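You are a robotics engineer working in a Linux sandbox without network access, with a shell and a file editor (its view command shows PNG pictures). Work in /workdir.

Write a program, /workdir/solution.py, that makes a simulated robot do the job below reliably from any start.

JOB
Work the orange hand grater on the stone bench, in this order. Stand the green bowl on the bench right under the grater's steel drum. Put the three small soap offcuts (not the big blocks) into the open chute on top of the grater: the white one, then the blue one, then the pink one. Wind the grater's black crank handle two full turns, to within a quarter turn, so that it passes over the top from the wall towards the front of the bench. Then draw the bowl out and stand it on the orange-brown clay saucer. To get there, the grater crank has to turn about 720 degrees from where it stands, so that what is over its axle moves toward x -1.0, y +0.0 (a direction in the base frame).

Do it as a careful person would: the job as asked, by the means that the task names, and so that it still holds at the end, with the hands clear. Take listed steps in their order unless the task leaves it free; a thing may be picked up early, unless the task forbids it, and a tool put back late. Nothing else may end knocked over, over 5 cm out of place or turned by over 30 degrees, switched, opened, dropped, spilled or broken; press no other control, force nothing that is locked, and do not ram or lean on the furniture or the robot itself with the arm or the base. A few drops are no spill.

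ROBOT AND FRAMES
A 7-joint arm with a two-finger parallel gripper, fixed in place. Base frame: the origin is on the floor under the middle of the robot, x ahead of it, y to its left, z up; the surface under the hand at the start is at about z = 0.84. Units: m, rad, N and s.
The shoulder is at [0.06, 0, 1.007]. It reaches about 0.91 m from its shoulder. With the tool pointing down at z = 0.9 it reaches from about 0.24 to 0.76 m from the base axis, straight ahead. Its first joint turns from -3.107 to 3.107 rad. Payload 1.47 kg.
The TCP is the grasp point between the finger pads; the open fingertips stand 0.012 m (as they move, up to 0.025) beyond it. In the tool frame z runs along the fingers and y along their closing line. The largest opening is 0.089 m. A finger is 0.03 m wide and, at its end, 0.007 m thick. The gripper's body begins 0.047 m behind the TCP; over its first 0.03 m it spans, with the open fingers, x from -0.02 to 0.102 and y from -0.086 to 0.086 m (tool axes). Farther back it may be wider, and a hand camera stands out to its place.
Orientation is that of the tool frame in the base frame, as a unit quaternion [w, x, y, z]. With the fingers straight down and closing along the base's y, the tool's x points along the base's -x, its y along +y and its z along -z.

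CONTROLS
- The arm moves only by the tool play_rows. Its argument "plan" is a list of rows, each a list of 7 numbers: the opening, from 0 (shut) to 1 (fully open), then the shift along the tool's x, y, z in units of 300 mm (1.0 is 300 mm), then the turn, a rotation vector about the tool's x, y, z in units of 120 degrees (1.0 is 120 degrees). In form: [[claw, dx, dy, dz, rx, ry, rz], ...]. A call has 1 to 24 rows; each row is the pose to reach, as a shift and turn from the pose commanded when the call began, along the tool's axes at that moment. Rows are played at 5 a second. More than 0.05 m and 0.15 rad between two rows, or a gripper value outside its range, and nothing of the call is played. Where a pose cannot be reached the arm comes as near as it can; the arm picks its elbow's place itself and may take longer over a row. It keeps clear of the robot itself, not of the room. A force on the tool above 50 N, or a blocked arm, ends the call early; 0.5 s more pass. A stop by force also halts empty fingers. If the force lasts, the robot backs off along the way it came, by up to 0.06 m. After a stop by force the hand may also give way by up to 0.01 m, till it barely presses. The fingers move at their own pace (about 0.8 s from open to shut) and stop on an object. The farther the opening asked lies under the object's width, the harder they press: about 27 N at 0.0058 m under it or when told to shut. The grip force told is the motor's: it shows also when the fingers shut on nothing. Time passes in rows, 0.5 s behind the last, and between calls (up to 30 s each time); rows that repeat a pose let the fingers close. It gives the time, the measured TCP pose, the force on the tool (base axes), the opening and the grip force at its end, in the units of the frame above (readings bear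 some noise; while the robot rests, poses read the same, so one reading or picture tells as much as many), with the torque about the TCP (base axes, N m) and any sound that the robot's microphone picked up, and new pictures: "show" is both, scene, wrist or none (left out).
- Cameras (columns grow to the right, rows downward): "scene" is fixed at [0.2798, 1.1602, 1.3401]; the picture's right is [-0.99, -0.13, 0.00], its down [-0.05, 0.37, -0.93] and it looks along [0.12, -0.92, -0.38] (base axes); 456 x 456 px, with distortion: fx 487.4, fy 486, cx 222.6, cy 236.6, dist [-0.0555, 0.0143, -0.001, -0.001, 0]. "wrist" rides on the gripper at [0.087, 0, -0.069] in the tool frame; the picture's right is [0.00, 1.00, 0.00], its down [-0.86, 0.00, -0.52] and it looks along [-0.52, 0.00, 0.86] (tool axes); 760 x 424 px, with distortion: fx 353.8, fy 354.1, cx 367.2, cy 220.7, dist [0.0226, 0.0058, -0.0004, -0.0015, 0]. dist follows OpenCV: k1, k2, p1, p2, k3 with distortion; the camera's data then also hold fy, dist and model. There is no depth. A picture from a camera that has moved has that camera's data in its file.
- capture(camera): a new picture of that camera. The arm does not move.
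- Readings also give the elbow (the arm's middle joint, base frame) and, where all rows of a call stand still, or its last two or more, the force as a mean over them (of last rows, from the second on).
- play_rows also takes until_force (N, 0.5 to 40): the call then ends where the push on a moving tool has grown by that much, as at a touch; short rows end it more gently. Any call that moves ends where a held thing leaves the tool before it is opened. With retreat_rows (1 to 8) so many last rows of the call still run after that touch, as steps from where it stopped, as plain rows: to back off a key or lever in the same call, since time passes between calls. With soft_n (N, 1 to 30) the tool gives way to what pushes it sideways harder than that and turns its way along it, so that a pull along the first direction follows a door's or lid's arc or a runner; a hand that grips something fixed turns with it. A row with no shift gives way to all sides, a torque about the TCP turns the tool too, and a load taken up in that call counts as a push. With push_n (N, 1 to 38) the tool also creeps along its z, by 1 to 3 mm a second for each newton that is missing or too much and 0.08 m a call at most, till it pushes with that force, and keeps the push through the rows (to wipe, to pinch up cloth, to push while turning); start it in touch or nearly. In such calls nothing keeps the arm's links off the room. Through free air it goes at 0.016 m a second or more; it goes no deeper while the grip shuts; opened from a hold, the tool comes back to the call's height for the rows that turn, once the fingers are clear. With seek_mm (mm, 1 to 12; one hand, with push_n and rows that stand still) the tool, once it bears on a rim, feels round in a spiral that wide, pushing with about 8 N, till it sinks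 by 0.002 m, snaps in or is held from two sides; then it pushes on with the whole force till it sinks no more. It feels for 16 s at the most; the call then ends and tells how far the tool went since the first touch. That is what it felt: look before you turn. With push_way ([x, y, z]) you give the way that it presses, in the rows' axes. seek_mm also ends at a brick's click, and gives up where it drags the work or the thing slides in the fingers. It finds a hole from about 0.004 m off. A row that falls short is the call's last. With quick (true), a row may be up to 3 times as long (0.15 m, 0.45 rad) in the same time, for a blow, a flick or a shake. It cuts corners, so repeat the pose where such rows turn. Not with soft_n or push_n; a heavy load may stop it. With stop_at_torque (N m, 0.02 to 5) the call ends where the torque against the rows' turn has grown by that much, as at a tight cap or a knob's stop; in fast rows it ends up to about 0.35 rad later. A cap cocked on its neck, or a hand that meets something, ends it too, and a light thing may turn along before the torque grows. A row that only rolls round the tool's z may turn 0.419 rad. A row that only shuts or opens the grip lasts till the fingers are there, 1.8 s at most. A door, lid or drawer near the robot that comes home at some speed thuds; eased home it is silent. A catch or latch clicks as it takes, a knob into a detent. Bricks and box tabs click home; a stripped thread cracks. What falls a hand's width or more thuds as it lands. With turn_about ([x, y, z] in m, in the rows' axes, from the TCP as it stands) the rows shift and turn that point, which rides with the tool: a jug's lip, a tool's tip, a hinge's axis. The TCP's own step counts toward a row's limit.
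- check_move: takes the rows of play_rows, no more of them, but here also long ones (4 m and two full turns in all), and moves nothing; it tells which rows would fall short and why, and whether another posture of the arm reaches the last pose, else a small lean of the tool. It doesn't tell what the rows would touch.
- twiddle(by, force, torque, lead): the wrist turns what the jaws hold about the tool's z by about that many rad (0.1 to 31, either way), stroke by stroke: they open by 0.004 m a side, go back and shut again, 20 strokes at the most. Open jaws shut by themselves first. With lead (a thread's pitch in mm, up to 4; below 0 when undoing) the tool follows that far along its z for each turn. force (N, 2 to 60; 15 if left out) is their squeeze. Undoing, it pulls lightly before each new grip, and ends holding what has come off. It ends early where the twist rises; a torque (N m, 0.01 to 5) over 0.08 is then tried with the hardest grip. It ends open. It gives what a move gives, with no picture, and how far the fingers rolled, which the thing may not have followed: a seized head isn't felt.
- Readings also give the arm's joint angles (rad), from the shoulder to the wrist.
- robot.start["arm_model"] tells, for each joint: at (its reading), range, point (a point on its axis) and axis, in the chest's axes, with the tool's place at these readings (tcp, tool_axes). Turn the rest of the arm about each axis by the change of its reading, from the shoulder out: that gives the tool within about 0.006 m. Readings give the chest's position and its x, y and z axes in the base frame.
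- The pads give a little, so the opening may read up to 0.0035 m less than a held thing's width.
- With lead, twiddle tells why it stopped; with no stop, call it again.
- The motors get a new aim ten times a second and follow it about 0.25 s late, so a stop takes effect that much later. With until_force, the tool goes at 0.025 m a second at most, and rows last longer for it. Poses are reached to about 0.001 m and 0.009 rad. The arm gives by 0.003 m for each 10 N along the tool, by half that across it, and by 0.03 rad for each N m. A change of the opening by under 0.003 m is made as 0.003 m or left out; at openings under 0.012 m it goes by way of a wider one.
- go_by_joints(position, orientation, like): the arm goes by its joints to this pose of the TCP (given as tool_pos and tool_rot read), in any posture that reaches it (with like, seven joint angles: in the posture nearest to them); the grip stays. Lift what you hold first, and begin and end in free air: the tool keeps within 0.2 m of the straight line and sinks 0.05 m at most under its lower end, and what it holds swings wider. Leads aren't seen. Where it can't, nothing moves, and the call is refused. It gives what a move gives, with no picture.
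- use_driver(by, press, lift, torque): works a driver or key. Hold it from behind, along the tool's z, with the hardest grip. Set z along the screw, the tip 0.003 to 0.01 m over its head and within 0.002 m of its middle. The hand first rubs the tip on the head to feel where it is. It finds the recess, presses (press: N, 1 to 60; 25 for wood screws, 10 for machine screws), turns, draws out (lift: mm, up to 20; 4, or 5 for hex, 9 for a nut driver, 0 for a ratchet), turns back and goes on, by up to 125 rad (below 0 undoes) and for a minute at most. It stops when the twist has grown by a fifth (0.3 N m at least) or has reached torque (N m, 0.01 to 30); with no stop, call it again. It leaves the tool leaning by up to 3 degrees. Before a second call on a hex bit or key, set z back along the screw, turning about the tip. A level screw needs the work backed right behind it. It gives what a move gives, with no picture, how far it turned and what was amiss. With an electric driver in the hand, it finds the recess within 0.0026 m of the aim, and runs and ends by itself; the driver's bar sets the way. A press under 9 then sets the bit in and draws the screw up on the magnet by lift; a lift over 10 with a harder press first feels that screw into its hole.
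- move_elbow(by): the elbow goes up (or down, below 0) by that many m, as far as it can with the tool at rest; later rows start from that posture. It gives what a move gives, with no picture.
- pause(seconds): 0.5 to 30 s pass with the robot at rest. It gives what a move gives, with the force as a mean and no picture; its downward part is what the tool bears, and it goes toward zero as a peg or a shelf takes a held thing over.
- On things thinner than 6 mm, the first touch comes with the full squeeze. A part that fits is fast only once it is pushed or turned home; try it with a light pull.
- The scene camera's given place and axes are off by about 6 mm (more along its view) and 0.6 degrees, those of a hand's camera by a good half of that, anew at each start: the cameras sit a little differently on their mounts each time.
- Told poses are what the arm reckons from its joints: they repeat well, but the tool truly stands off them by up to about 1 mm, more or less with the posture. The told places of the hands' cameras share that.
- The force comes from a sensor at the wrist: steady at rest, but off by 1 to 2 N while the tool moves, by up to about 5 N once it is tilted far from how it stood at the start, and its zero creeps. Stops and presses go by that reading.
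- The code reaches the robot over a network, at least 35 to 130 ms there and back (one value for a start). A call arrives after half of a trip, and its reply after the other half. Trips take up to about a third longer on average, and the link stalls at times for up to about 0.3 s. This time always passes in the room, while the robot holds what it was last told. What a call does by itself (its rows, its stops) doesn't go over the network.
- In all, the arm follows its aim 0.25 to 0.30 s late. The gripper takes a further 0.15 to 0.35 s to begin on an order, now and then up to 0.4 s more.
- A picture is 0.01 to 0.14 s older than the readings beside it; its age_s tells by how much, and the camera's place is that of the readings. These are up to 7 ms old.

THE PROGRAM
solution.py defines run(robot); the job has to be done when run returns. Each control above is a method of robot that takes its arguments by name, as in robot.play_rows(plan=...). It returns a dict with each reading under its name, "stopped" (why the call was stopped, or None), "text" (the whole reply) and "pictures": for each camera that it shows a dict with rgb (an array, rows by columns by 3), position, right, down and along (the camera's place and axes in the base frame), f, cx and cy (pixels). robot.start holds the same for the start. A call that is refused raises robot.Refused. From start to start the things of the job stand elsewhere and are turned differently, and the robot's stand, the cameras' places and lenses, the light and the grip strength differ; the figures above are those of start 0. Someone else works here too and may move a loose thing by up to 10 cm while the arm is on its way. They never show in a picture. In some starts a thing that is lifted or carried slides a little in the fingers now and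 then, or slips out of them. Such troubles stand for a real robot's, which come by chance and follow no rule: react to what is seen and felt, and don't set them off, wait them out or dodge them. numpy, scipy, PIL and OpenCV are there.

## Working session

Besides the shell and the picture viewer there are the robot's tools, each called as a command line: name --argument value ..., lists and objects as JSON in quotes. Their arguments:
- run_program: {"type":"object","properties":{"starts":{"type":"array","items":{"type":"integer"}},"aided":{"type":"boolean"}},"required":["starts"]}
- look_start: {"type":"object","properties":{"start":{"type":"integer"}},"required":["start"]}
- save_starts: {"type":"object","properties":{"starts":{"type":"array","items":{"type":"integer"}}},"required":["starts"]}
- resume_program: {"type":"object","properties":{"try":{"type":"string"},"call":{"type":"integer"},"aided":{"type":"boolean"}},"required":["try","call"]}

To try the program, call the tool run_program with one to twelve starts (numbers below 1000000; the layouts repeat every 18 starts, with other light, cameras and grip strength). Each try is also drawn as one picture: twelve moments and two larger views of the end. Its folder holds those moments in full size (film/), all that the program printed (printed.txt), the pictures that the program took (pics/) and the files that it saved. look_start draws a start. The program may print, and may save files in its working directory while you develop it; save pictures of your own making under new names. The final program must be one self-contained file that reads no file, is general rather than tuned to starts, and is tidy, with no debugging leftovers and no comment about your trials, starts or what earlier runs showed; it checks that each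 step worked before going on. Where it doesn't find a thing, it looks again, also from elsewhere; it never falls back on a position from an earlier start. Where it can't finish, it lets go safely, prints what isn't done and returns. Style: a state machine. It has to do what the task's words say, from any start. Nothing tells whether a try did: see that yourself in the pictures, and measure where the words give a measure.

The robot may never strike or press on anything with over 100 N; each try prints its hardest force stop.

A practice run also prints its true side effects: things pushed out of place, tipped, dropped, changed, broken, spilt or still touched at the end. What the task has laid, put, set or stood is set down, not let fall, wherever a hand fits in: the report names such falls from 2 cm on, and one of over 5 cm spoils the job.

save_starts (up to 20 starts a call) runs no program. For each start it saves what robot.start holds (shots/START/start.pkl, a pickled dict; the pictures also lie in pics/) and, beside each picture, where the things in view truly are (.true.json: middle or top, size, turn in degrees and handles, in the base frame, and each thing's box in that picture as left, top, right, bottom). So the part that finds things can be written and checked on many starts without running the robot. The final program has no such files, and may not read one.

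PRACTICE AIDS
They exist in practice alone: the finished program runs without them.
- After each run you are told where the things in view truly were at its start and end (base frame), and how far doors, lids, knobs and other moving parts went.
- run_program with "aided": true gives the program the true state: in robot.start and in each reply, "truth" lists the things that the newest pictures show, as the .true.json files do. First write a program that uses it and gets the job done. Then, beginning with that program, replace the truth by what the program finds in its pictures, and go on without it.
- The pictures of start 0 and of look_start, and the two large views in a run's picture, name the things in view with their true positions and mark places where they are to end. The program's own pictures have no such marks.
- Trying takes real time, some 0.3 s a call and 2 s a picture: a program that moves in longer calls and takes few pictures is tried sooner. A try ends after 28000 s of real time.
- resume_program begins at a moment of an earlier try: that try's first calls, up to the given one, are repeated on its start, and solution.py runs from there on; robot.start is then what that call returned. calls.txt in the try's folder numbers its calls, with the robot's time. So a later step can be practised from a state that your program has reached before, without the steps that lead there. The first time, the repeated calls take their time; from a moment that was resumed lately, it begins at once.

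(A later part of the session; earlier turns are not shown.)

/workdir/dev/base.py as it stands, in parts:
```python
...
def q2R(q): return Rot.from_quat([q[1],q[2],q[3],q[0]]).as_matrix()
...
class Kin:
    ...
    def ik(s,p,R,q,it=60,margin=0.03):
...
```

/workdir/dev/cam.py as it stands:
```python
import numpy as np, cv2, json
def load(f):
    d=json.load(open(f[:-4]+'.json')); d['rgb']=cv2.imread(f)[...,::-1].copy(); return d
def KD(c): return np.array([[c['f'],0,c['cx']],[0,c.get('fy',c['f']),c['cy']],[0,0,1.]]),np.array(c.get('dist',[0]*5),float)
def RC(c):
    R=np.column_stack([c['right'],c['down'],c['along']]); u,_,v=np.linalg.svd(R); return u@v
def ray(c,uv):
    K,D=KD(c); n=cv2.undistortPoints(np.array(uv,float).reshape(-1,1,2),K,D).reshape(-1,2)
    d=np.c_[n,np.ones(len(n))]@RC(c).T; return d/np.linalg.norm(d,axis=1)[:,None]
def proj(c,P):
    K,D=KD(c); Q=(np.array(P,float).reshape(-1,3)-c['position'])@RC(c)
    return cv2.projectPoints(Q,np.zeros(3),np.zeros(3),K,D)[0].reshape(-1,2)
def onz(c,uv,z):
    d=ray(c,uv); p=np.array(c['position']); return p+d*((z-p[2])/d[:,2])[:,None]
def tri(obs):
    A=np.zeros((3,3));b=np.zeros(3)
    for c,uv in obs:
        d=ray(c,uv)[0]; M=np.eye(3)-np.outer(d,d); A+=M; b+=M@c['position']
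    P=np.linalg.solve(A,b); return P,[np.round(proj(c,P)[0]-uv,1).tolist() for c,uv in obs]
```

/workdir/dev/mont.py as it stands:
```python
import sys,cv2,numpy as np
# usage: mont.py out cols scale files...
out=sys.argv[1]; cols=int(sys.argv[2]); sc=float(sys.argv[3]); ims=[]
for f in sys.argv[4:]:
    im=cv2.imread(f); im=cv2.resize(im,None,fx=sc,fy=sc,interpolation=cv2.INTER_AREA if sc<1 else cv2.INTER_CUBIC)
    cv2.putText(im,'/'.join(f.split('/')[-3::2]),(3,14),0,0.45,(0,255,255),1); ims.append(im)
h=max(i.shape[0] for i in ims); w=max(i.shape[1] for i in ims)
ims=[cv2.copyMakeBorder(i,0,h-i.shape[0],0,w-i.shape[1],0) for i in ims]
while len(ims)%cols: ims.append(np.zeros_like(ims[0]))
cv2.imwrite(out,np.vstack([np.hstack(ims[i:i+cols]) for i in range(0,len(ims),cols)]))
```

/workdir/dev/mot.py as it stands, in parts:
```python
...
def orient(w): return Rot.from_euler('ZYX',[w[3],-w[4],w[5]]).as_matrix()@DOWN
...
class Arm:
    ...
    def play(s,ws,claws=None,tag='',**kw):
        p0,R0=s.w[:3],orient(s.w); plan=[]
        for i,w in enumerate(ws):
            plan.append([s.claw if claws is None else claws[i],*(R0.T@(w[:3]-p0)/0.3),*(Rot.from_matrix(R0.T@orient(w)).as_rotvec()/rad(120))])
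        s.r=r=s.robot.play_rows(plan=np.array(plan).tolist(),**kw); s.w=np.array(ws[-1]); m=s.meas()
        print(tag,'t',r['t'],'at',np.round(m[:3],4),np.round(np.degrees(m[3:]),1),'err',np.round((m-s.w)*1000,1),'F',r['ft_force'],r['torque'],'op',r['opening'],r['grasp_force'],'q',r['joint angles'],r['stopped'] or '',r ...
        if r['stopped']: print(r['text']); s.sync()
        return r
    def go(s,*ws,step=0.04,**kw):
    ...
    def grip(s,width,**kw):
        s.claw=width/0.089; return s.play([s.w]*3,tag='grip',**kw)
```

View /tmp/a.png

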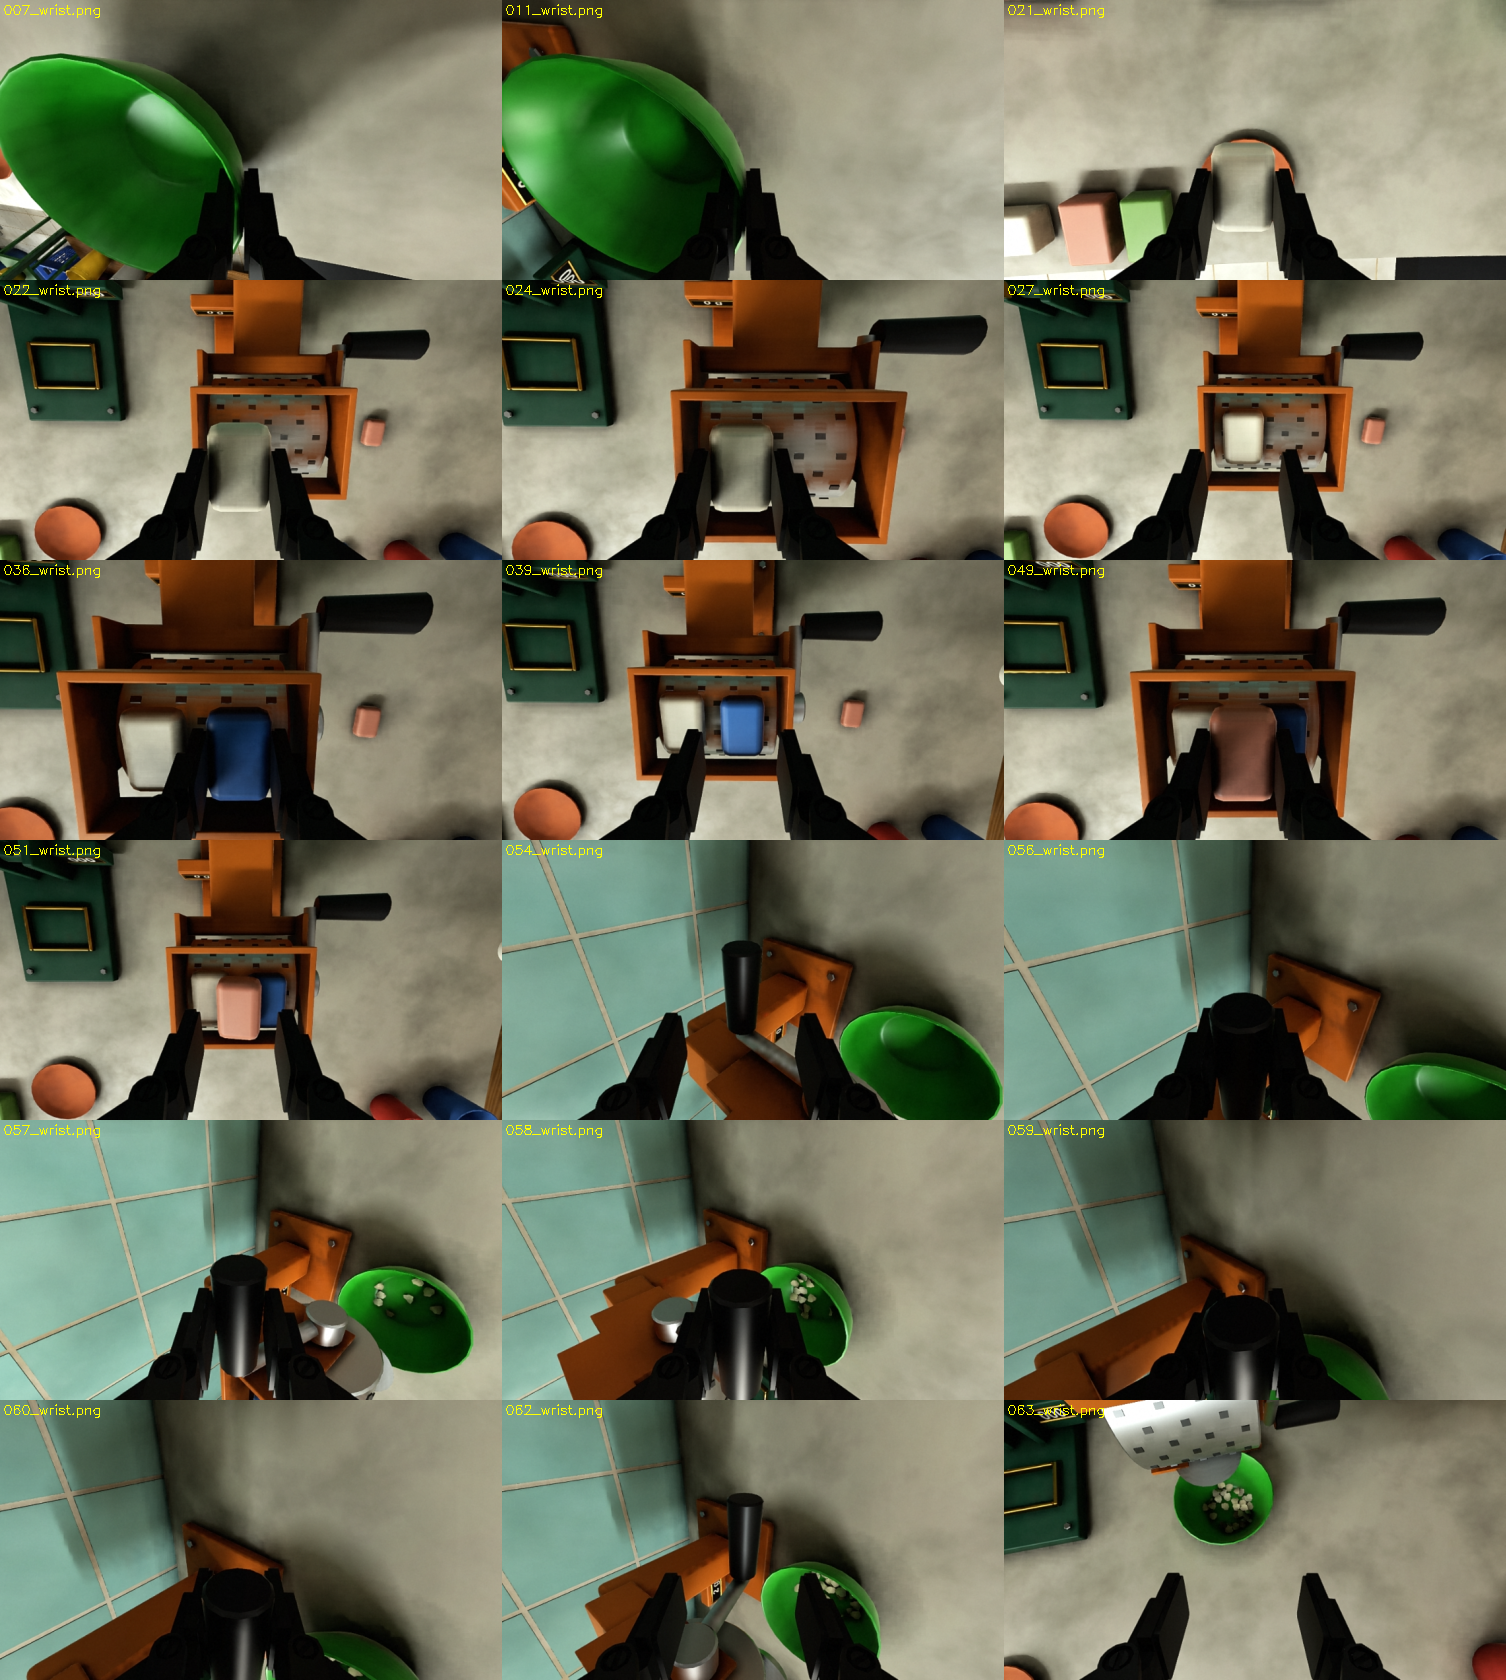

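```bash
cd /workdir; sed -n '38,46p' runs/003_start0/calls.txt; cat > /tmp/k.py <<'E'
import sys,re; sys.path.insert(0,'/workdir/dev')
exec(open('/workdir/dev/base.py').read()); exec(open('/workdir/dev/mot.py').read())
np.set_printoptions(precision=2,suppress=True,linewidth=170)
d=pickle.load(open('/workdir/shots/0/start.pkl','rb')); K=Kin(d)
L=[]
for l in open('/workdir/runs/003_start0/printed.txt'):
    m=re.search(r' at \[(.*?)\] \[(.*?)\].* q (\[.*?\])',l)
    if m: L.append((np.r_[np.array(m[1].split(),float),rad(np.array(m[2].split(),float))],np.array(eval(m[3]))))
for (a,qa),(b,qb) in zip(L,L[1:]):
    if np.abs(a-b).max()<0.02: continue
    q=qa
    for s in np.linspace(0,1,15): w=a+(b-a)*s; q,e=K.ik(w[:3],orient(w),q)
    print(qb,q-qb)
E
python3 /tmp/k.py
```

```text
38 102.0 s play_rows
39 103.5 s play_rows
40 105.9 s play_rows
41 110.6 s play_rows
42 113.0 s play_rows
43 116.5 s play_rows
44 118.3 s play_rows
45 120.8 s play_rows
46 123.2 s play_rows
[ 0.26 -0.76 -0.11  1.95 -0.16  1.42  0.14] [ 0.01 -0.   -0.    0.   -0.01  0.    0.01]
[ 0.41 -0.62  0.02  2.71  0.36  0.89  0.4 ] [ 0.03  0.   -0.03  0.   -0.02 -0.01  0.01]
[ 0.46 -0.5   0.04  2.77  0.43  0.7   0.36] [ 0.  0. -0. -0. -0. -0.  0.]
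[ 0.44 -0.56  0.05  2.71  0.39  0.81  0.41] [ 0.  0. -0. -0. -0.  0.  0.]
[-0.06 -0.63  0.63  2.71  0.31  0.69  1.88] [-0.01 -0.    0.01  0.    0.01 -0.   -0.01]
[-0.45 -0.04  0.82  2.33 -0.17  0.54  2.08] [-0.01 -0.    0.01 -0.   -0.   -0.    0.  ]
[-0.11 -0.75  0.56  2.52  0.3   0.99  1.82] [ 0.  0. -0.  0. -0. -0.  0.]
[ 0.48  0.78  0.87  1.25 -0.93  1.31  1.45] [-0.01  0.01  0.03  0.   -0.02  0.01  0.  ]
[ 0.48  0.82  0.83  1.24 -0.95  1.25  1.45] [-0.    0.    0.01 -0.   -0.01  0.    0.  ]
[ 0.47  0.92  0.8   1.24 -1.02  1.17  1.47] [ 0.01 -0.01 -0.01  0.    0.01 -0.01 -0.  ]
[ 0.53  0.64  0.92  1.18 -0.84  1.48  1.43] [-0.01  0.01  0.02  0.   -0.01  0.    0.  ]
[-0.21  0.22  0.72  1.32 -0.31  1.35  0.49] [-0.22  0.07  0.32 -0.01 -0.13  0.03  0.07]
[-0.24  0.17  0.7   1.51 -0.27  1.19  0.49] [-0.01  0.    0.01  0.   -0.    0.    0.  ]
[-0.18  0.24  0.7   1.26 -0.31  1.39  0.48] [-0.01  0.    0.01  0.   -0.   -0.    0.  ]
[-0.23 -0.46  0.52  1.89  0.13  1.32  0.27] [-0.02 -0.01  0.01 -0.    0.01  0.   -0.01]
[-0.24 -1.09 -0.22  3.    0.13  1.04 -1.11] [ 0.1  -0.02 -0.1   0.   -0.12 -0.01  0.1 ]
[-0.16 -0.91 -0.22  3.1   0.17  0.76 -1.12] [-0.   -0.    0.01  0.    0.   -0.   -0.  ]
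[-0.07 -0.6  -0.12  2.42  0.22  1.09 -0.95] [ 0.02 -0.   -0.02  0.   -0.01 -0.    0.01]
[-0.25  0.13  0.61  1.41 -0.2   1.29  0.36] [ 0.19 -0.01 -0.22 -0.    0.04 -0.   -0.02]
[-0.26  0.09  0.59  1.63 -0.17  1.11  0.36] [-0.01  0.    0.01 -0.   -0.    0.    0.  ]
[-0.23  0.13  0.59  1.41 -0.19  1.29  0.36] [-0.01 -0.    0.01  0.   -0.    0.   -0.  ]
[-0.19 -0.45  0.49  1.89  0.11  1.32  0.29] [-0.02 -0.    0.01  0.    0.01  0.   -0.01]
[-0.28 -0.08  0.18  2.38  0.03  0.49 -0.04] [-0.07 -0.    0.07 -0.    0.01 -0.   -0.01]
[-0.28  0.1   0.17  2.36 -0.04  0.33  0.02] [-0. -0.  0.  0.  0. -0. -0.]
[-0.28 -0.68  0.1   2.51  0.12  0.97 -0.15] [ 0.01  0.   -0.01 -0.   -0.01  0.    0.01]
[-0.2   0.17  0.63  1.36 -0.25  1.32  0.43] [ 0.05 -0.01 -0.06  0.    0.02 -0.   -0.01]
[-0.22  0.13  0.61  1.53 -0.22  1.19  0.43] [-0.01 -0.    0.01  0.   -0.   -0.    0.  ]
[-0.17  0.2   0.61  1.28 -0.26  1.38  0.43] [-0.01  0.    0.01  0.   -0.    0.   -0.  ]
[-0.18 -0.45  0.48  1.89  0.1   1.32  0.29] [-0.02 -0.    0.01 -0.    0.01  0.   -0.01]
[-0.52 -0.55  0.49  2.15  0.43  0.76  1.29] [ 0.02  0.01 -0.01  0.   -0.01 -0.    0.01]
[-0.8  -0.13  0.87  2.13  0.1   0.31  1.59] [ 0.01  0.   -0.01 -0.   -0.01  0.    0.01]
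[-0.78  0.2   0.87  2.   -0.64  0.27  2.14] [ 0.04 -0.01 -0.04  0.    0.02 -0.   -0.01]
[-0.76 -0.31  0.8   2.15  0.36  0.4   1.4 ] [ 0.01  0.   -0.01  0.   -0.   -0.    0.  ]
[-0.49 -0.51  0.65  2.55  0.62  0.25  1.24] [ 0. -0. -0.  0.  0.  0. -0.]
[-1.69 -0.1   1.81  2.45  0.12 -0.11  1.61] [ 0.   -0.   -0.01  0.   -0.04 -0.    0.04]
[-2.23 -0.17  2.34  2.25  0.26  0.07  1.45] [-0.   -0.    0.   -0.    0.01  0.   -0.01]
[-2.03  0.36  2.16  2.31 -0.86  0.45  2.28] [-0.06 -0.03  0.05  0.01  0.05 -0.02 -0.04]
[-1.9   0.76  2.63  2.47 -1.06  1.06  1.39] [ 0.01  0.   -0.    0.   -0.    0.    0.  ]
[-1.89  0.87  2.72  2.57 -1.18  1.05  1.33] [-0.01 -0.    0.    0.    0.   -0.01 -0.  ]
```

```bash
cd /workdir; cat > dev/ex3.py <<'E'
np.set_printoptions(suppress=True,linewidth=200)
def run(robot):
    A=Arm(robot); G=np.array([0.626,0.17]); A.claw=0.06/0.089
    def back(w,d): w=np.array(w); w[:3]-=orient(w)[:,2]*d; return w
    def crank(a,l): 
        w=np.array([G[0]+0.08*np.cos(rad(a)),G[1]-0.122,1.04+0.08*np.sin(rad(a)),rad(-90),0,rad(l)]); return back(w,0.004)
    A.go(back(crank(0,15),0.05))
    A.go(crank(0,15),step=0.015,until_force=8)
    S=40
    for k in range(18):
        A.grip(0)
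        a=k*S
        r=A.play([crank(a+i*S/8,15+i*S/8) for i in range(1,9)],tag=f'crank{k}',show='wrist' if k%2 else 'none')
        print('NOW',a+S,[(t['name'],t.get('now'),t.get('centre')) for t in r.get('truth',[]) if t['name'] in('grater crank','soap offcut')] if k%2 else '')
        if r['stopped']: break
        A.grip(0.036)
        A.go(crank(a+S,15))
    A.grip(0.06)
    A.go(back(A.w,0.1),show='both')
    A.go([0.42,0.17,1.2,0,rad(50),0],show='wrist')
E
cat dev/base.py dev/mot.py dev/ex3.py > solution.py
```

```text
(no output)
```

resume_program --try "003_start0" --call 42 --aided true

```text
start 0: the program crashed; ended at 182 s after 36 calls; force stops 1, the hardest at 60 N; side effects: grater crank is still touched; picture: runs/004_start0/film.png
truly, at the start (base frame, m): grating bowl middle [0.352, 0.266, 0.87], turned -150.0 degrees; grater bowl spot top [0.596, 0.17, 0.84], turned 90.0 degrees; soap offcut middle [0.518, 0.536, 0.848], turned 177.0 degrees; soap offcut middle [0.315, -0.026, 0.849], turned -140.0 degrees; soap offcut middle [0.578, -0.052, 0.851], turned -5.0 degrees; grater crank middle [0.63, 0.162, 1.04], turned to -0.0 degrees (shut 0.0, open 360.0); drip dish middle [0.363, 0.538, 0.847], turned 167.0 degrees; doser gate lever middle [0.609, -0.115, 1.092], turned to -0.0 degrees (shut 0.0, open 60.0); doser lever middle [0.693, -0.232, 1.203], turned to -0.0 degrees (shut 0.0, open 46.0); powder pot middle [0.316, -0.14, 0.88], turned 90.0 degrees
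truly, at the end (base frame, m): grating bowl middle [0.6, 0.172, 0.87], turned 131.0 degrees; soap offcut middle [0.634, 0.145, 1.096], turned -180.0 degrees; soap offcut middle [0.638, 0.179, 1.115], turned 0.0 degrees; grater crank middle [0.627, 0.162, 1.036], turned to 288.1 degrees (shut 0.0, open 360.0); drip dish middle [0.363, 0.538, 0.847], turned 167.0 degrees; doser lever middle [0.693, -0.232, 1.203], turned to -0.0 degrees (shut 0.0, open 46.0); powder pot middle [0.316, -0.14, 0.88], turned 90.0 degrees; right soap bench drawer middle [0.419, 0.29, 0.725], slid to 0.0 (shut 0.0, open 0.321); powder cup middle [0.336, -0.25, 0.88], turned 90.0 degrees
truly, parts that move: grater crank turns from 0 (shut) to 360 (open) degrees: -0 at the start, -0.2 to 305.5 on the way, 288.1 at the end; doser gate lever turns from 0 (shut) to 60 (open) degrees: -0 at the start, -0 to -0 on the way, -0 at the end; doser lever turns from 0 (shut) to 46 (open) degrees: -0 at the start, -0 to -0 on the way, -0 at the end; right soap bench drawer slides from 0 (shut) to 321 (open) mm: 0 at the start, 0 to 0 on the way, 0 at the end; soap press lever turns from 0 (shut) to 82 (open) degrees: -0 at the start, -0 to -0 on the way, -0 at the end; melter valve turns from 0 (shut) to 90 (open) degrees: 0 at the start, 0 to 0 on the way, 0 at the end
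-11.2   0.3 -14.8  21.3   8.1  14.1] F [-16.6, -8.0, -20.7] [-0.56, -1.62, 0.66] op 0.0269 26.7 q [-2.745, -0.195, 2.869, 2.33, 0.183, -0.351, 1.497]  
NOW 320 [('soap offcut', None, [0.615, 0.179, 1.115]), ('grater crank', 305.2, [0.628, 0.162, 1.036])]
grip t 179.2 at [0.6728 0.0486 0.9765] [-88.4   0.5  56.5] err [-11.2   0.6 -14.4  27.6   8.4  26.7] F [0.2, 0.1, 1.7] [-0.03, 0.28, 0.07] op 0.0365 0.0 q [-2.768, -0.197, 2.883, 2.335, 0.147, -0.37, 1.52]  
 t 180.6 at [0.654  0.0468 0.9633] [-86.1   1.8  39.2] err [-32.2  -1.2 -29.1  68.3  31.8 422.7] F [-1.3, -0.6, -0.4] [0.02, 0.0, 0.09] op 0.0365 0.0 q [-2.201, -0.164, 2.309, 2.234, 0.353, 0.12, 1.314] stopped in row 5: the force on the tool passed its limit at 60 N (the readings are from after the stop); the commanded pose is now the measured one 
t: 180.6
tool_pos: [0.654, 0.0468, 0.9633]
tool_rot: [-0.235, 0.692, -0.639, 0.24]
ft_force: [-1.3, -0.6, -0.4]
torque: [0.02, 0.0, 0.09]
opening: 0.0365
grasp_force: 0.0
joint angles: [-2.201, -0.164, 2.309, 2.234, 0.353, 0.12, 1.314]
elbow: [0.14, 0.0439, 1.2899]
joints allow a turn about the tool's z of: [2.269, -4.712]
chest position: [0.0002, 0.0001, 1.007]
chest axes: [[1.0, 0.0, -0.0001], [0.0, 1.0, -0.0001], [0.0001, 0.0001, 1.0]]
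stops so far: 1, the hardest at 60 N
stopped in row 5: the force on the tool passed its limit at 60 N (the readings are from after the stop); the commanded pose is now the measured one
grip t 182.3 at [0.6528 0.0479 0.9629] [-87.1   0.8  38.9] err [ -1.2   1.1  -0.4 -17.5 -18.4  -5.5] F [-7.7, 2.3, 1.6] [0.0, -0.52, -0.6] op 0.0272 26.6 q [-2.192, -0.166, 2.3, 2.232, 0.353, 0.129, 1.339]  
Traceback (most recent call last):
  File "solution.py", line 83, in run
    r=A.play([crank(a+i*S/8,15+i*S/8) for i in range(1,9)],tag=f'crank{k}',show='wrist' if k%2 else 'none')
  File "solution.py", line 56, in play
    s.r=r=s.robot.play_rows(plan=np.array(plan).tolist(),**kw); s.w=np.array(ws[-1]); m=s.meas()
          ~~~~~~~~~~~~~~~~~^^^^^^^^^^^^^^^^^^^^^^^^^^^^^^^^^^^
Refused: row 1 steps farther than a row can; nothing moved
```

```bash
cd /workdir; grep -E "^(crank|NOW)" runs/004_start0/printed.txt | sed 's/  */ /g' | cut -c1-250;  grep -E "^ t" runs/004_start0/printed.txt | sed 's/  */ /g' | cut -c1-120; cd runs/004_start0; ls pics/*.png film; python3 /workdir/dev/mont.py /tmp/a.png 2 0.8 $(ls pics/*wrist.png | tail -4) film/10* film/11*
```

```text
crank0 t 121.4 at [0.6843 0.0482 1.0937] [-90.1 -0.3 54.9] err [ 0.3 0.2 -0. -2.5 -4.5 -1.7] F [3.6, 1.6, 0.2] [0.0, 0.03, 0.05] op 0.0269 26.4 q [-0.894, 0.007, 0.923, 2.131, -0.506, 0.054, 2.091] 
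NOW 40 
crank1 t 128.9 at [0.638 0.0477 1.1221] [-90.3 0.1 55.2] err [ 1.4 -0.3 1. -5.7 1.8 3.4] F [4.2, 0.3, 2.1] [-0.03, 0.14, 0.08] op 0.0269 27.0 q [-0.726, -0.257, 0.819, 2.258, 0.37, 0.108, 1.401] 
NOW 80 [('soap offcut', None, [0.614, 0.174, 1.116]), ('grater crank', 78.2, [0.627, 0.162, 1.044])]
crank2 t 136.6 at [0.583 0.0478 1.1138] [-90.4 0.1 55.3] err [ 0.3 -0.2 2.2 -7.6 2.4 5.3] F [2.8, -0.6, 3.8] [-0.07, 0.01, 0.11] op 0.0269 27.7 q [-0.585, -0.454, 0.717, 2.417, 0.707, 0.145, 1.157] 
NOW 120 
crank3 t 144.1 at [0.5483 0.0483 1.0736] [-90.1 0.1 55.6] err [ 0.8 0.3 3.9 -2.6 1.8 11. ] F [6.1, 0.2, 5.8] [-0.03, 0.02, 0.05] op 0.0269 27.1 q [-0.436, -0.494, 0.668, 2.569, 0.93, 0.037, 0.983] 
NOW 160 [('soap offcut', None, [0.616, 0.176, 1.116]), ('grater crank', 157.5, [0.622, 0.162, 1.042])]
crank4 t 152.1 at [0.5474 0.0477 1.0209] [-90.1 0.1 55.5] err [-0.1 -0.3 6. -2.6 1.8 8.5] F [0.5, -0.5, 6.8] [-0.11, -0.01, 0.01] op 0.0269 27.2 q [0.007, -0.276, 0.346, 2.623, 1.025, -0.269, 0.838] 
NOW 200 
crank5 t 160.3 at [0.5807 0.0484 0.9744] [-90.3 0. 55.3] err [-2. 0.4 1.4 -5.1 0.5 4.7] F [-2.1, 0.5, 3.4] [-0.01, 0.07, -0.09] op 0.0269 26.6 q [0.08, -0.056, 0.182, 2.623, 0.536, -0.426, 1.239] 
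NOW 240 [('soap offcut', None, [0.615, 0.177, 1.115]), ('grater crank', 232.4, [0.623, 0.162, 1.037])]
crank6 t 168.9 at [0.6346 0.048 0.9597] [-90.5 -0.3 55. ] err [-2. -0. -3.8 -8.1 -5.8 -0.4] F [-3.1, -0.7, -4.1] [0.26, 0.13, -0.01] op 0.0269 27.1 q [-2.042, -0.223, 2.079, 2.471, -0.175, -0.405, 1.927] 
NOW 280 
crank7 t 176.6 at [0.6728 0.0483 0.9761] [-88.8 0.5 55.8] err [-11.2 0.3 -14.8 21.3 8.1 14.1] F [-16.6, -8.0, -20.7] [-0.56, -1.62, 0.66] op 0.0269 26.7 q [-2.745, -0.195, 2.869, 2.33, 0.183, -0.351, 1.497] 
NOW 320 [('soap offcut', None, [0.615, 0.179, 1.115]), ('grater crank', 305.2, [0.628, 0.162, 1.036])]
 t 114.7 at [0.6917 0.0476 1.0925] [-90.3 0.1 15. ] err [-0.3 -0.4 0.3 -6. 2.1 -0.8] F [-0.2, 0.3, 0.9] [-0.02, 0.03, 0.
 t 117.3 at [0.7044 0.048 1.0445] [-90.2 0.1 15. ] err [-0.6 -0. 0.6 -3.2 2.4 -0.8] F [0.0, -0.1, 0.3] [0.03, 0.02, 0.02
 t 124.8 at [0.686 0.0481 1.0957] [-90.1 -0. 14.8] err [-0.2 0.1 0.4 -1.4 -0.2 -3.8] F [1.0, 0.3, 1.0] [-0.01, 0.2, 0.01
 t 132.5 at [0.6393 0.0471 1.1233] [-90.3 0. 14.9] err [ 0.4 -0.9 0.7 -5.8 0.7 -2.2] F [-0.5, 0.3, 1.2] [-0.06, 0.03, 0.
 t 140.2 at [0.585 0.0471 1.1139] [-90.3 -0.2 15. ] err [ 0. -0.9 0.8 -5.2 -3.5 -0.8] F [-0.1, -0.6, 0.1] [0.09, 0.0, 0.
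 t 147.9 at [0.5496 0.0474 1.0721] [-90.4 0.2 15. ] err [-0.2 -0.6 0.9 -6.2 3.5 0.6] F [0.1, 0.6, 0.7] [-0.09, 0.07, -0.
 t 156.2 at [0.5499 0.0479 1.0174] [-90.2 -0.1 14.9] err [ 0.1 -0.1 0.9 -2.6 -1.8 -2.2] F [-0.3, 0.2, 0.2] [-0.02, -0.01
 t 164.6 at [0.5837 0.0476 0.9744] [-90.3 0. 14.7] err [-1.3 -0.4 -0.2 -4.4 0.9 -5.2] F [-1.7, 0.0, -0.9] [0.03, 0.02, -
 t 172.8 at [0.626 0.0484 0.9597] [-87.1 -0.4 18.8] err [-12.9 0.4 -5.4 51.4 -7.3 66.6] F [-36.6, -5.0, -2.9] [0.28, -3.
 t 180.6 at [0.654 0.0468 0.9633] [-86.1 1.8 39.2] err [-32.2 -1.2 -29.1 68.3 31.8 422.7] F [-1.3, -0.6, -0.4] [0.02, 0.
pics/059_scene.png
pics/059_wrist.png
pics/069_wrist.png
pics/079_wrist.png
pics/089_wrist.png
pics/098_wrist.png

film:
00_0s.png
01_13s.png
02_33s.png
03_48s.png
04_59s.png
05_81s.png
06_93s.png
07_113s.png
08_127s.png
09_142s.png
10_166s.png
11_182s.png
```

View /tmp/a.png

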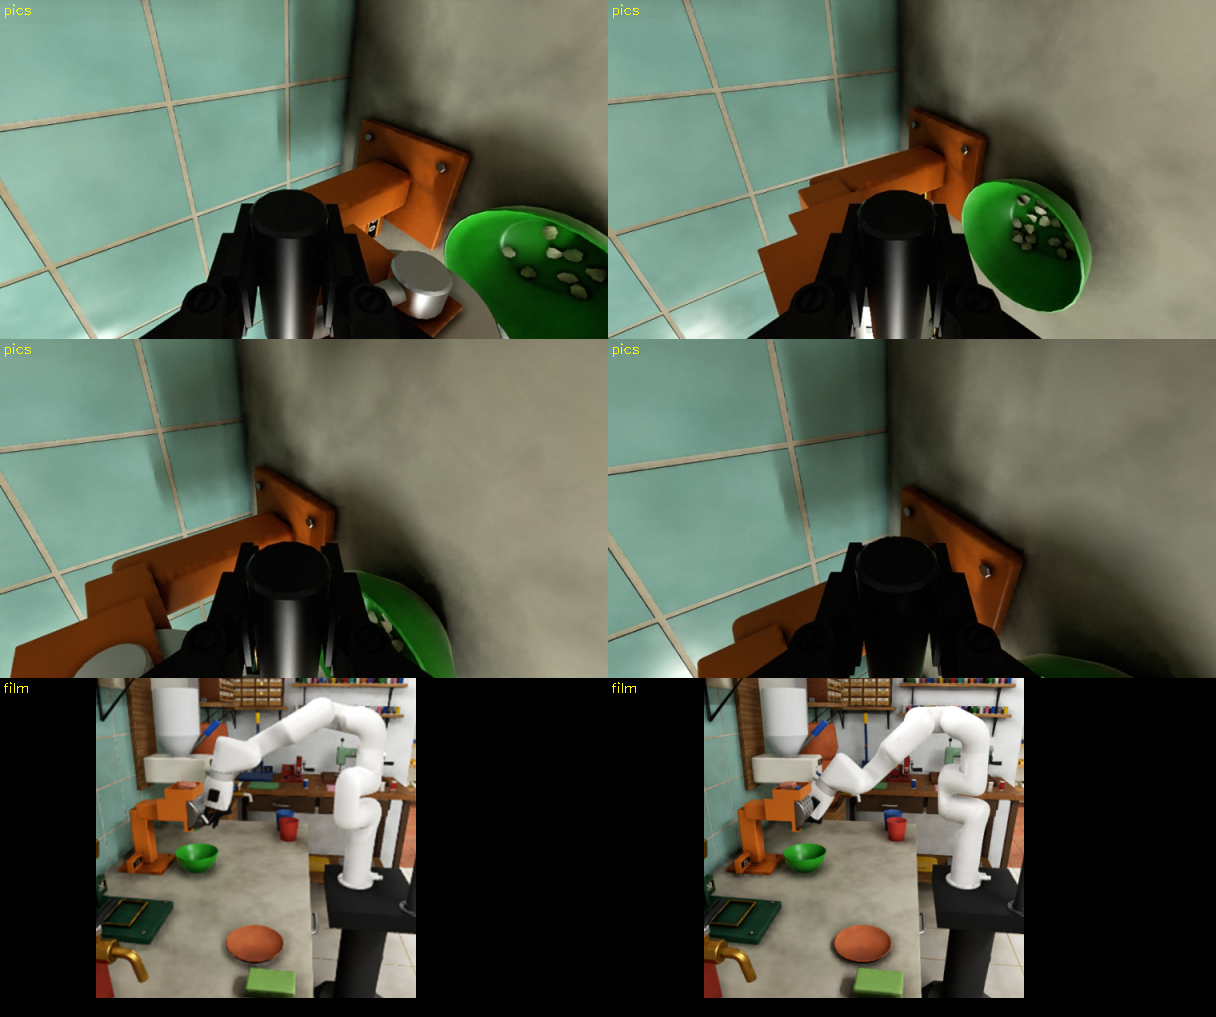

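```bash
cd /workdir; cat > /tmp/t.py <<'E'
import sys; sys.path.insert(0,'/workdir/dev')
from cam import *; from base import *
out=[]
for s,ax in ((13,0),(6,0),(1,0),(10,1),(4,1),(7,1)):
    d=pickle.load(open(f'shots/{s}/start.pkl','rb')); c=d['pictures']['scene']; p=np.array(d['tool_pos']); R=q2R(d['tool_rot'])
    xs=np.arange(-0.12,0.13,0.001); zs=np.arange(-0.32,0.03,0.001); X,Z=np.meshgrid(xs,zs)
    P=p+X.reshape(-1,1)*R[:,ax]+Z.reshape(-1,1)*R[:,2]; uv=proj(c,P).reshape(*X.shape,2).astype(np.float32)
    im=cv2.remap(c['rgb'][...,::-1],uv[...,0],uv[...,1],cv2.INTER_CUBIC); im=cv2.resize(im,None,fx=2,fy=2)
    for x in np.arange(-0.1,0.13,0.05):
        for z in np.arange(-0.3,0.03,0.05): cv2.circle(im,(int((x+0.12)*2000),int((z+0.32)*2000)),3,(0,0,255) if abs(x)>1e-6 else (0,255,0),-1)
    out.append(im[:700,:500])
cv2.imwrite('/tmp/a.png',cv2.resize(np.vstack([np.hstack(out[:3]),np.hstack(out[3:])]),None,fx=0.8,fy=0.8,interpolation=cv2.INTER_AREA))
E
python3 /tmp/t.py
```

```text
(no output)
```

View /tmp/a.png

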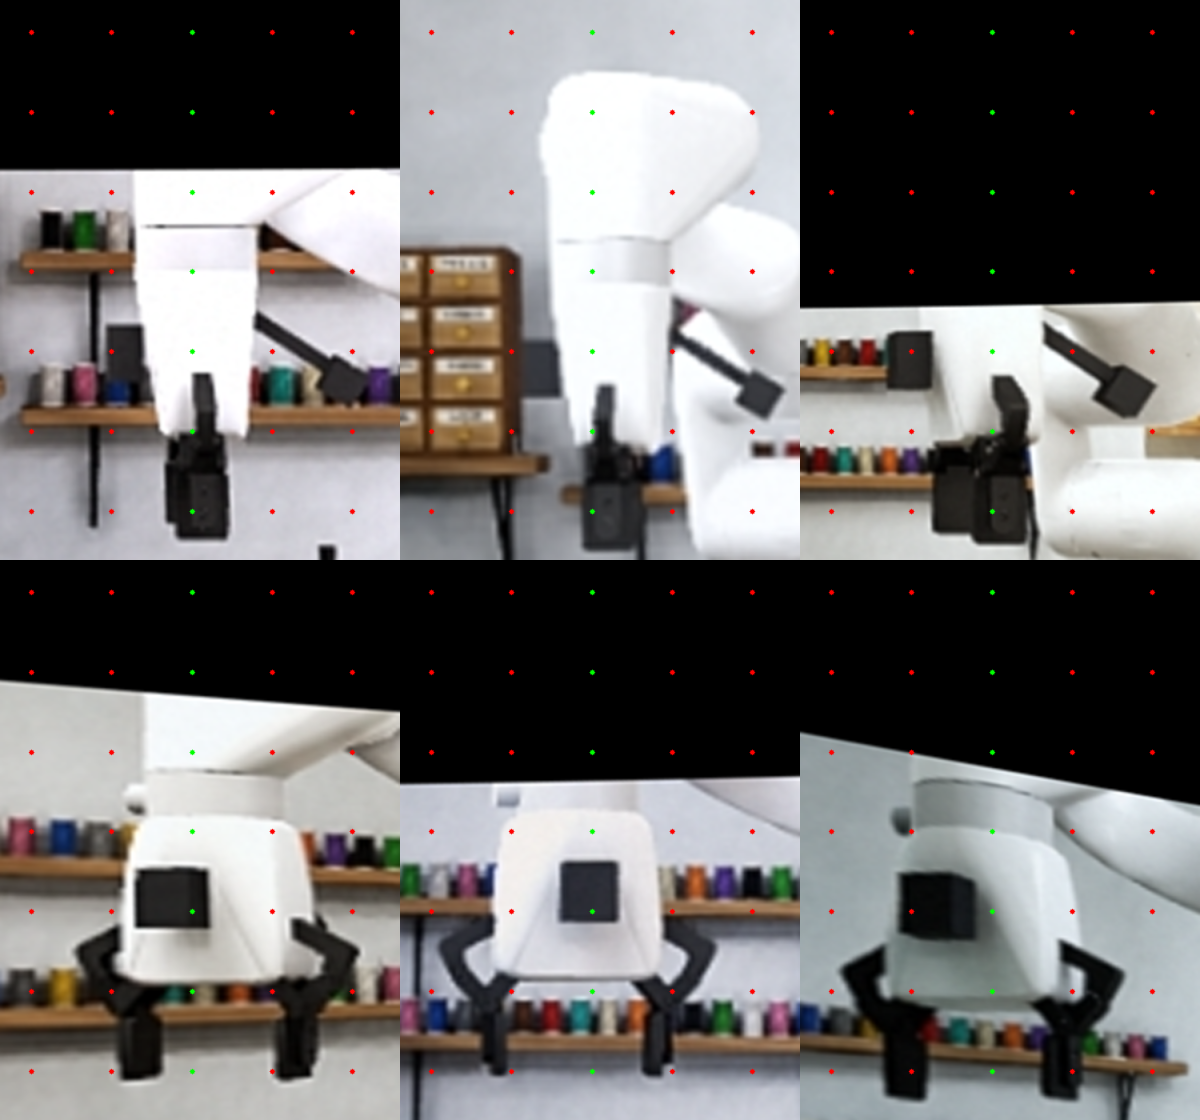

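```bash
cd /workdir; cat > dev/truth.py <<'E'
import json,numpy as np
def start_truth(s):
    T={}
    for c in('scene','wrist'):
        for t in json.load(open(f'/workdir/shots/{s%18}/pics/000_{c}.true.json'))['things']:
            n=t['name']
            if n=='soap offcut': n={0.016:'white',0.019:'blue',0.022:'pink'}[t['size'][2]]
            T[n]=t
    sp=T['grater bowl spot']; yaw=np.radians(sp['yaw']-90)
    T['G']=np.r_[np.array(sp['top'][:2])+0.03*np.array([np.cos(yaw),np.sin(yaw)]),0.84,yaw]
    return T
E
cat > /tmp/t.py <<'E'
import sys,pickle,itertools; sys.path.insert(0,'/workdir/dev')
from cam import *; from truth import *
B=[(0.0,0.24,-0.42,-0.258,0.22,0.32),(0.0,0.07,-0.37,-0.31,0.17,0.22),(-0.035,0,-0.30,-0.27,0.24,0.27),(0.04,0.21,-0.425,-0.255,0.32,0.62),(-0.02,0.17,-0.42,-0.385,0.32,0.45),
(-0.03,0.22,0.23,0.40,0,0.02),(0.10,0.24,0.27,0.36,0,0.55),(0.0,0.24,0.49,0.8,0,0.27),(-0.13,0,0.6,0.68,0.08,0.23),(0.02,0.24,-0.25,1.5,0.66,0.69),
(0.072,0.215,-0.068,0.068,0,0.015),(0.11,0.18,-0.03,0.03,0,0.25),(-0.048,0.06,-0.058,0.058,0.14,0.274)]
def draw(c,G,sc):
    im=cv2.resize(c['rgb'][...,::-1],None,fx=sc,fy=sc,interpolation=cv2.INTER_CUBIC); R=np.array([[np.cos(G[3]),-np.sin(G[3]),0],[np.sin(G[3]),np.cos(G[3]),0],[0,0,1]])
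    for b in B:
        P=np.array(list(itertools.product(b[:2],b[2:4],b[4:])))@R.T+G[:3]
        for i in range(8):
            for k in(1,2,4):
                if i&k==0:
                    L=P[i]+np.linspace(0,1,30)[:,None]*(P[i|k]-P[i]); Q=(L-c['position'])@RC(c); L=L[(Q[:,2]>0.05)&(np.hypot(Q[:,0],Q[:,1])<1.3*Q[:,2])]
                    if len(L)>1: cv2.polylines(im,[((proj(c,L)+.5)*sc).astype(np.int32)],False,(0,255,255),1)
    return im
o=[]
for s in (6,12,9): o.append(draw(pickle.load(open(f'shots/{s}/start.pkl','rb'))['pictures']['scene'],start_truth(s)['G'],1.12)[:510,:506])
D=pickle.load(open('/tmp/D.pkl','rb'))
w=np.hstack([draw(D[3],start_truth(1)['G'],1),draw(D[5],start_truth(1)['G'],1)])[:,:1518]
cv2.imwrite('/tmp/a.png',np.vstack([np.hstack(o),w]))
E
python3 /tmp/t.py
```

```text
(no output)
```

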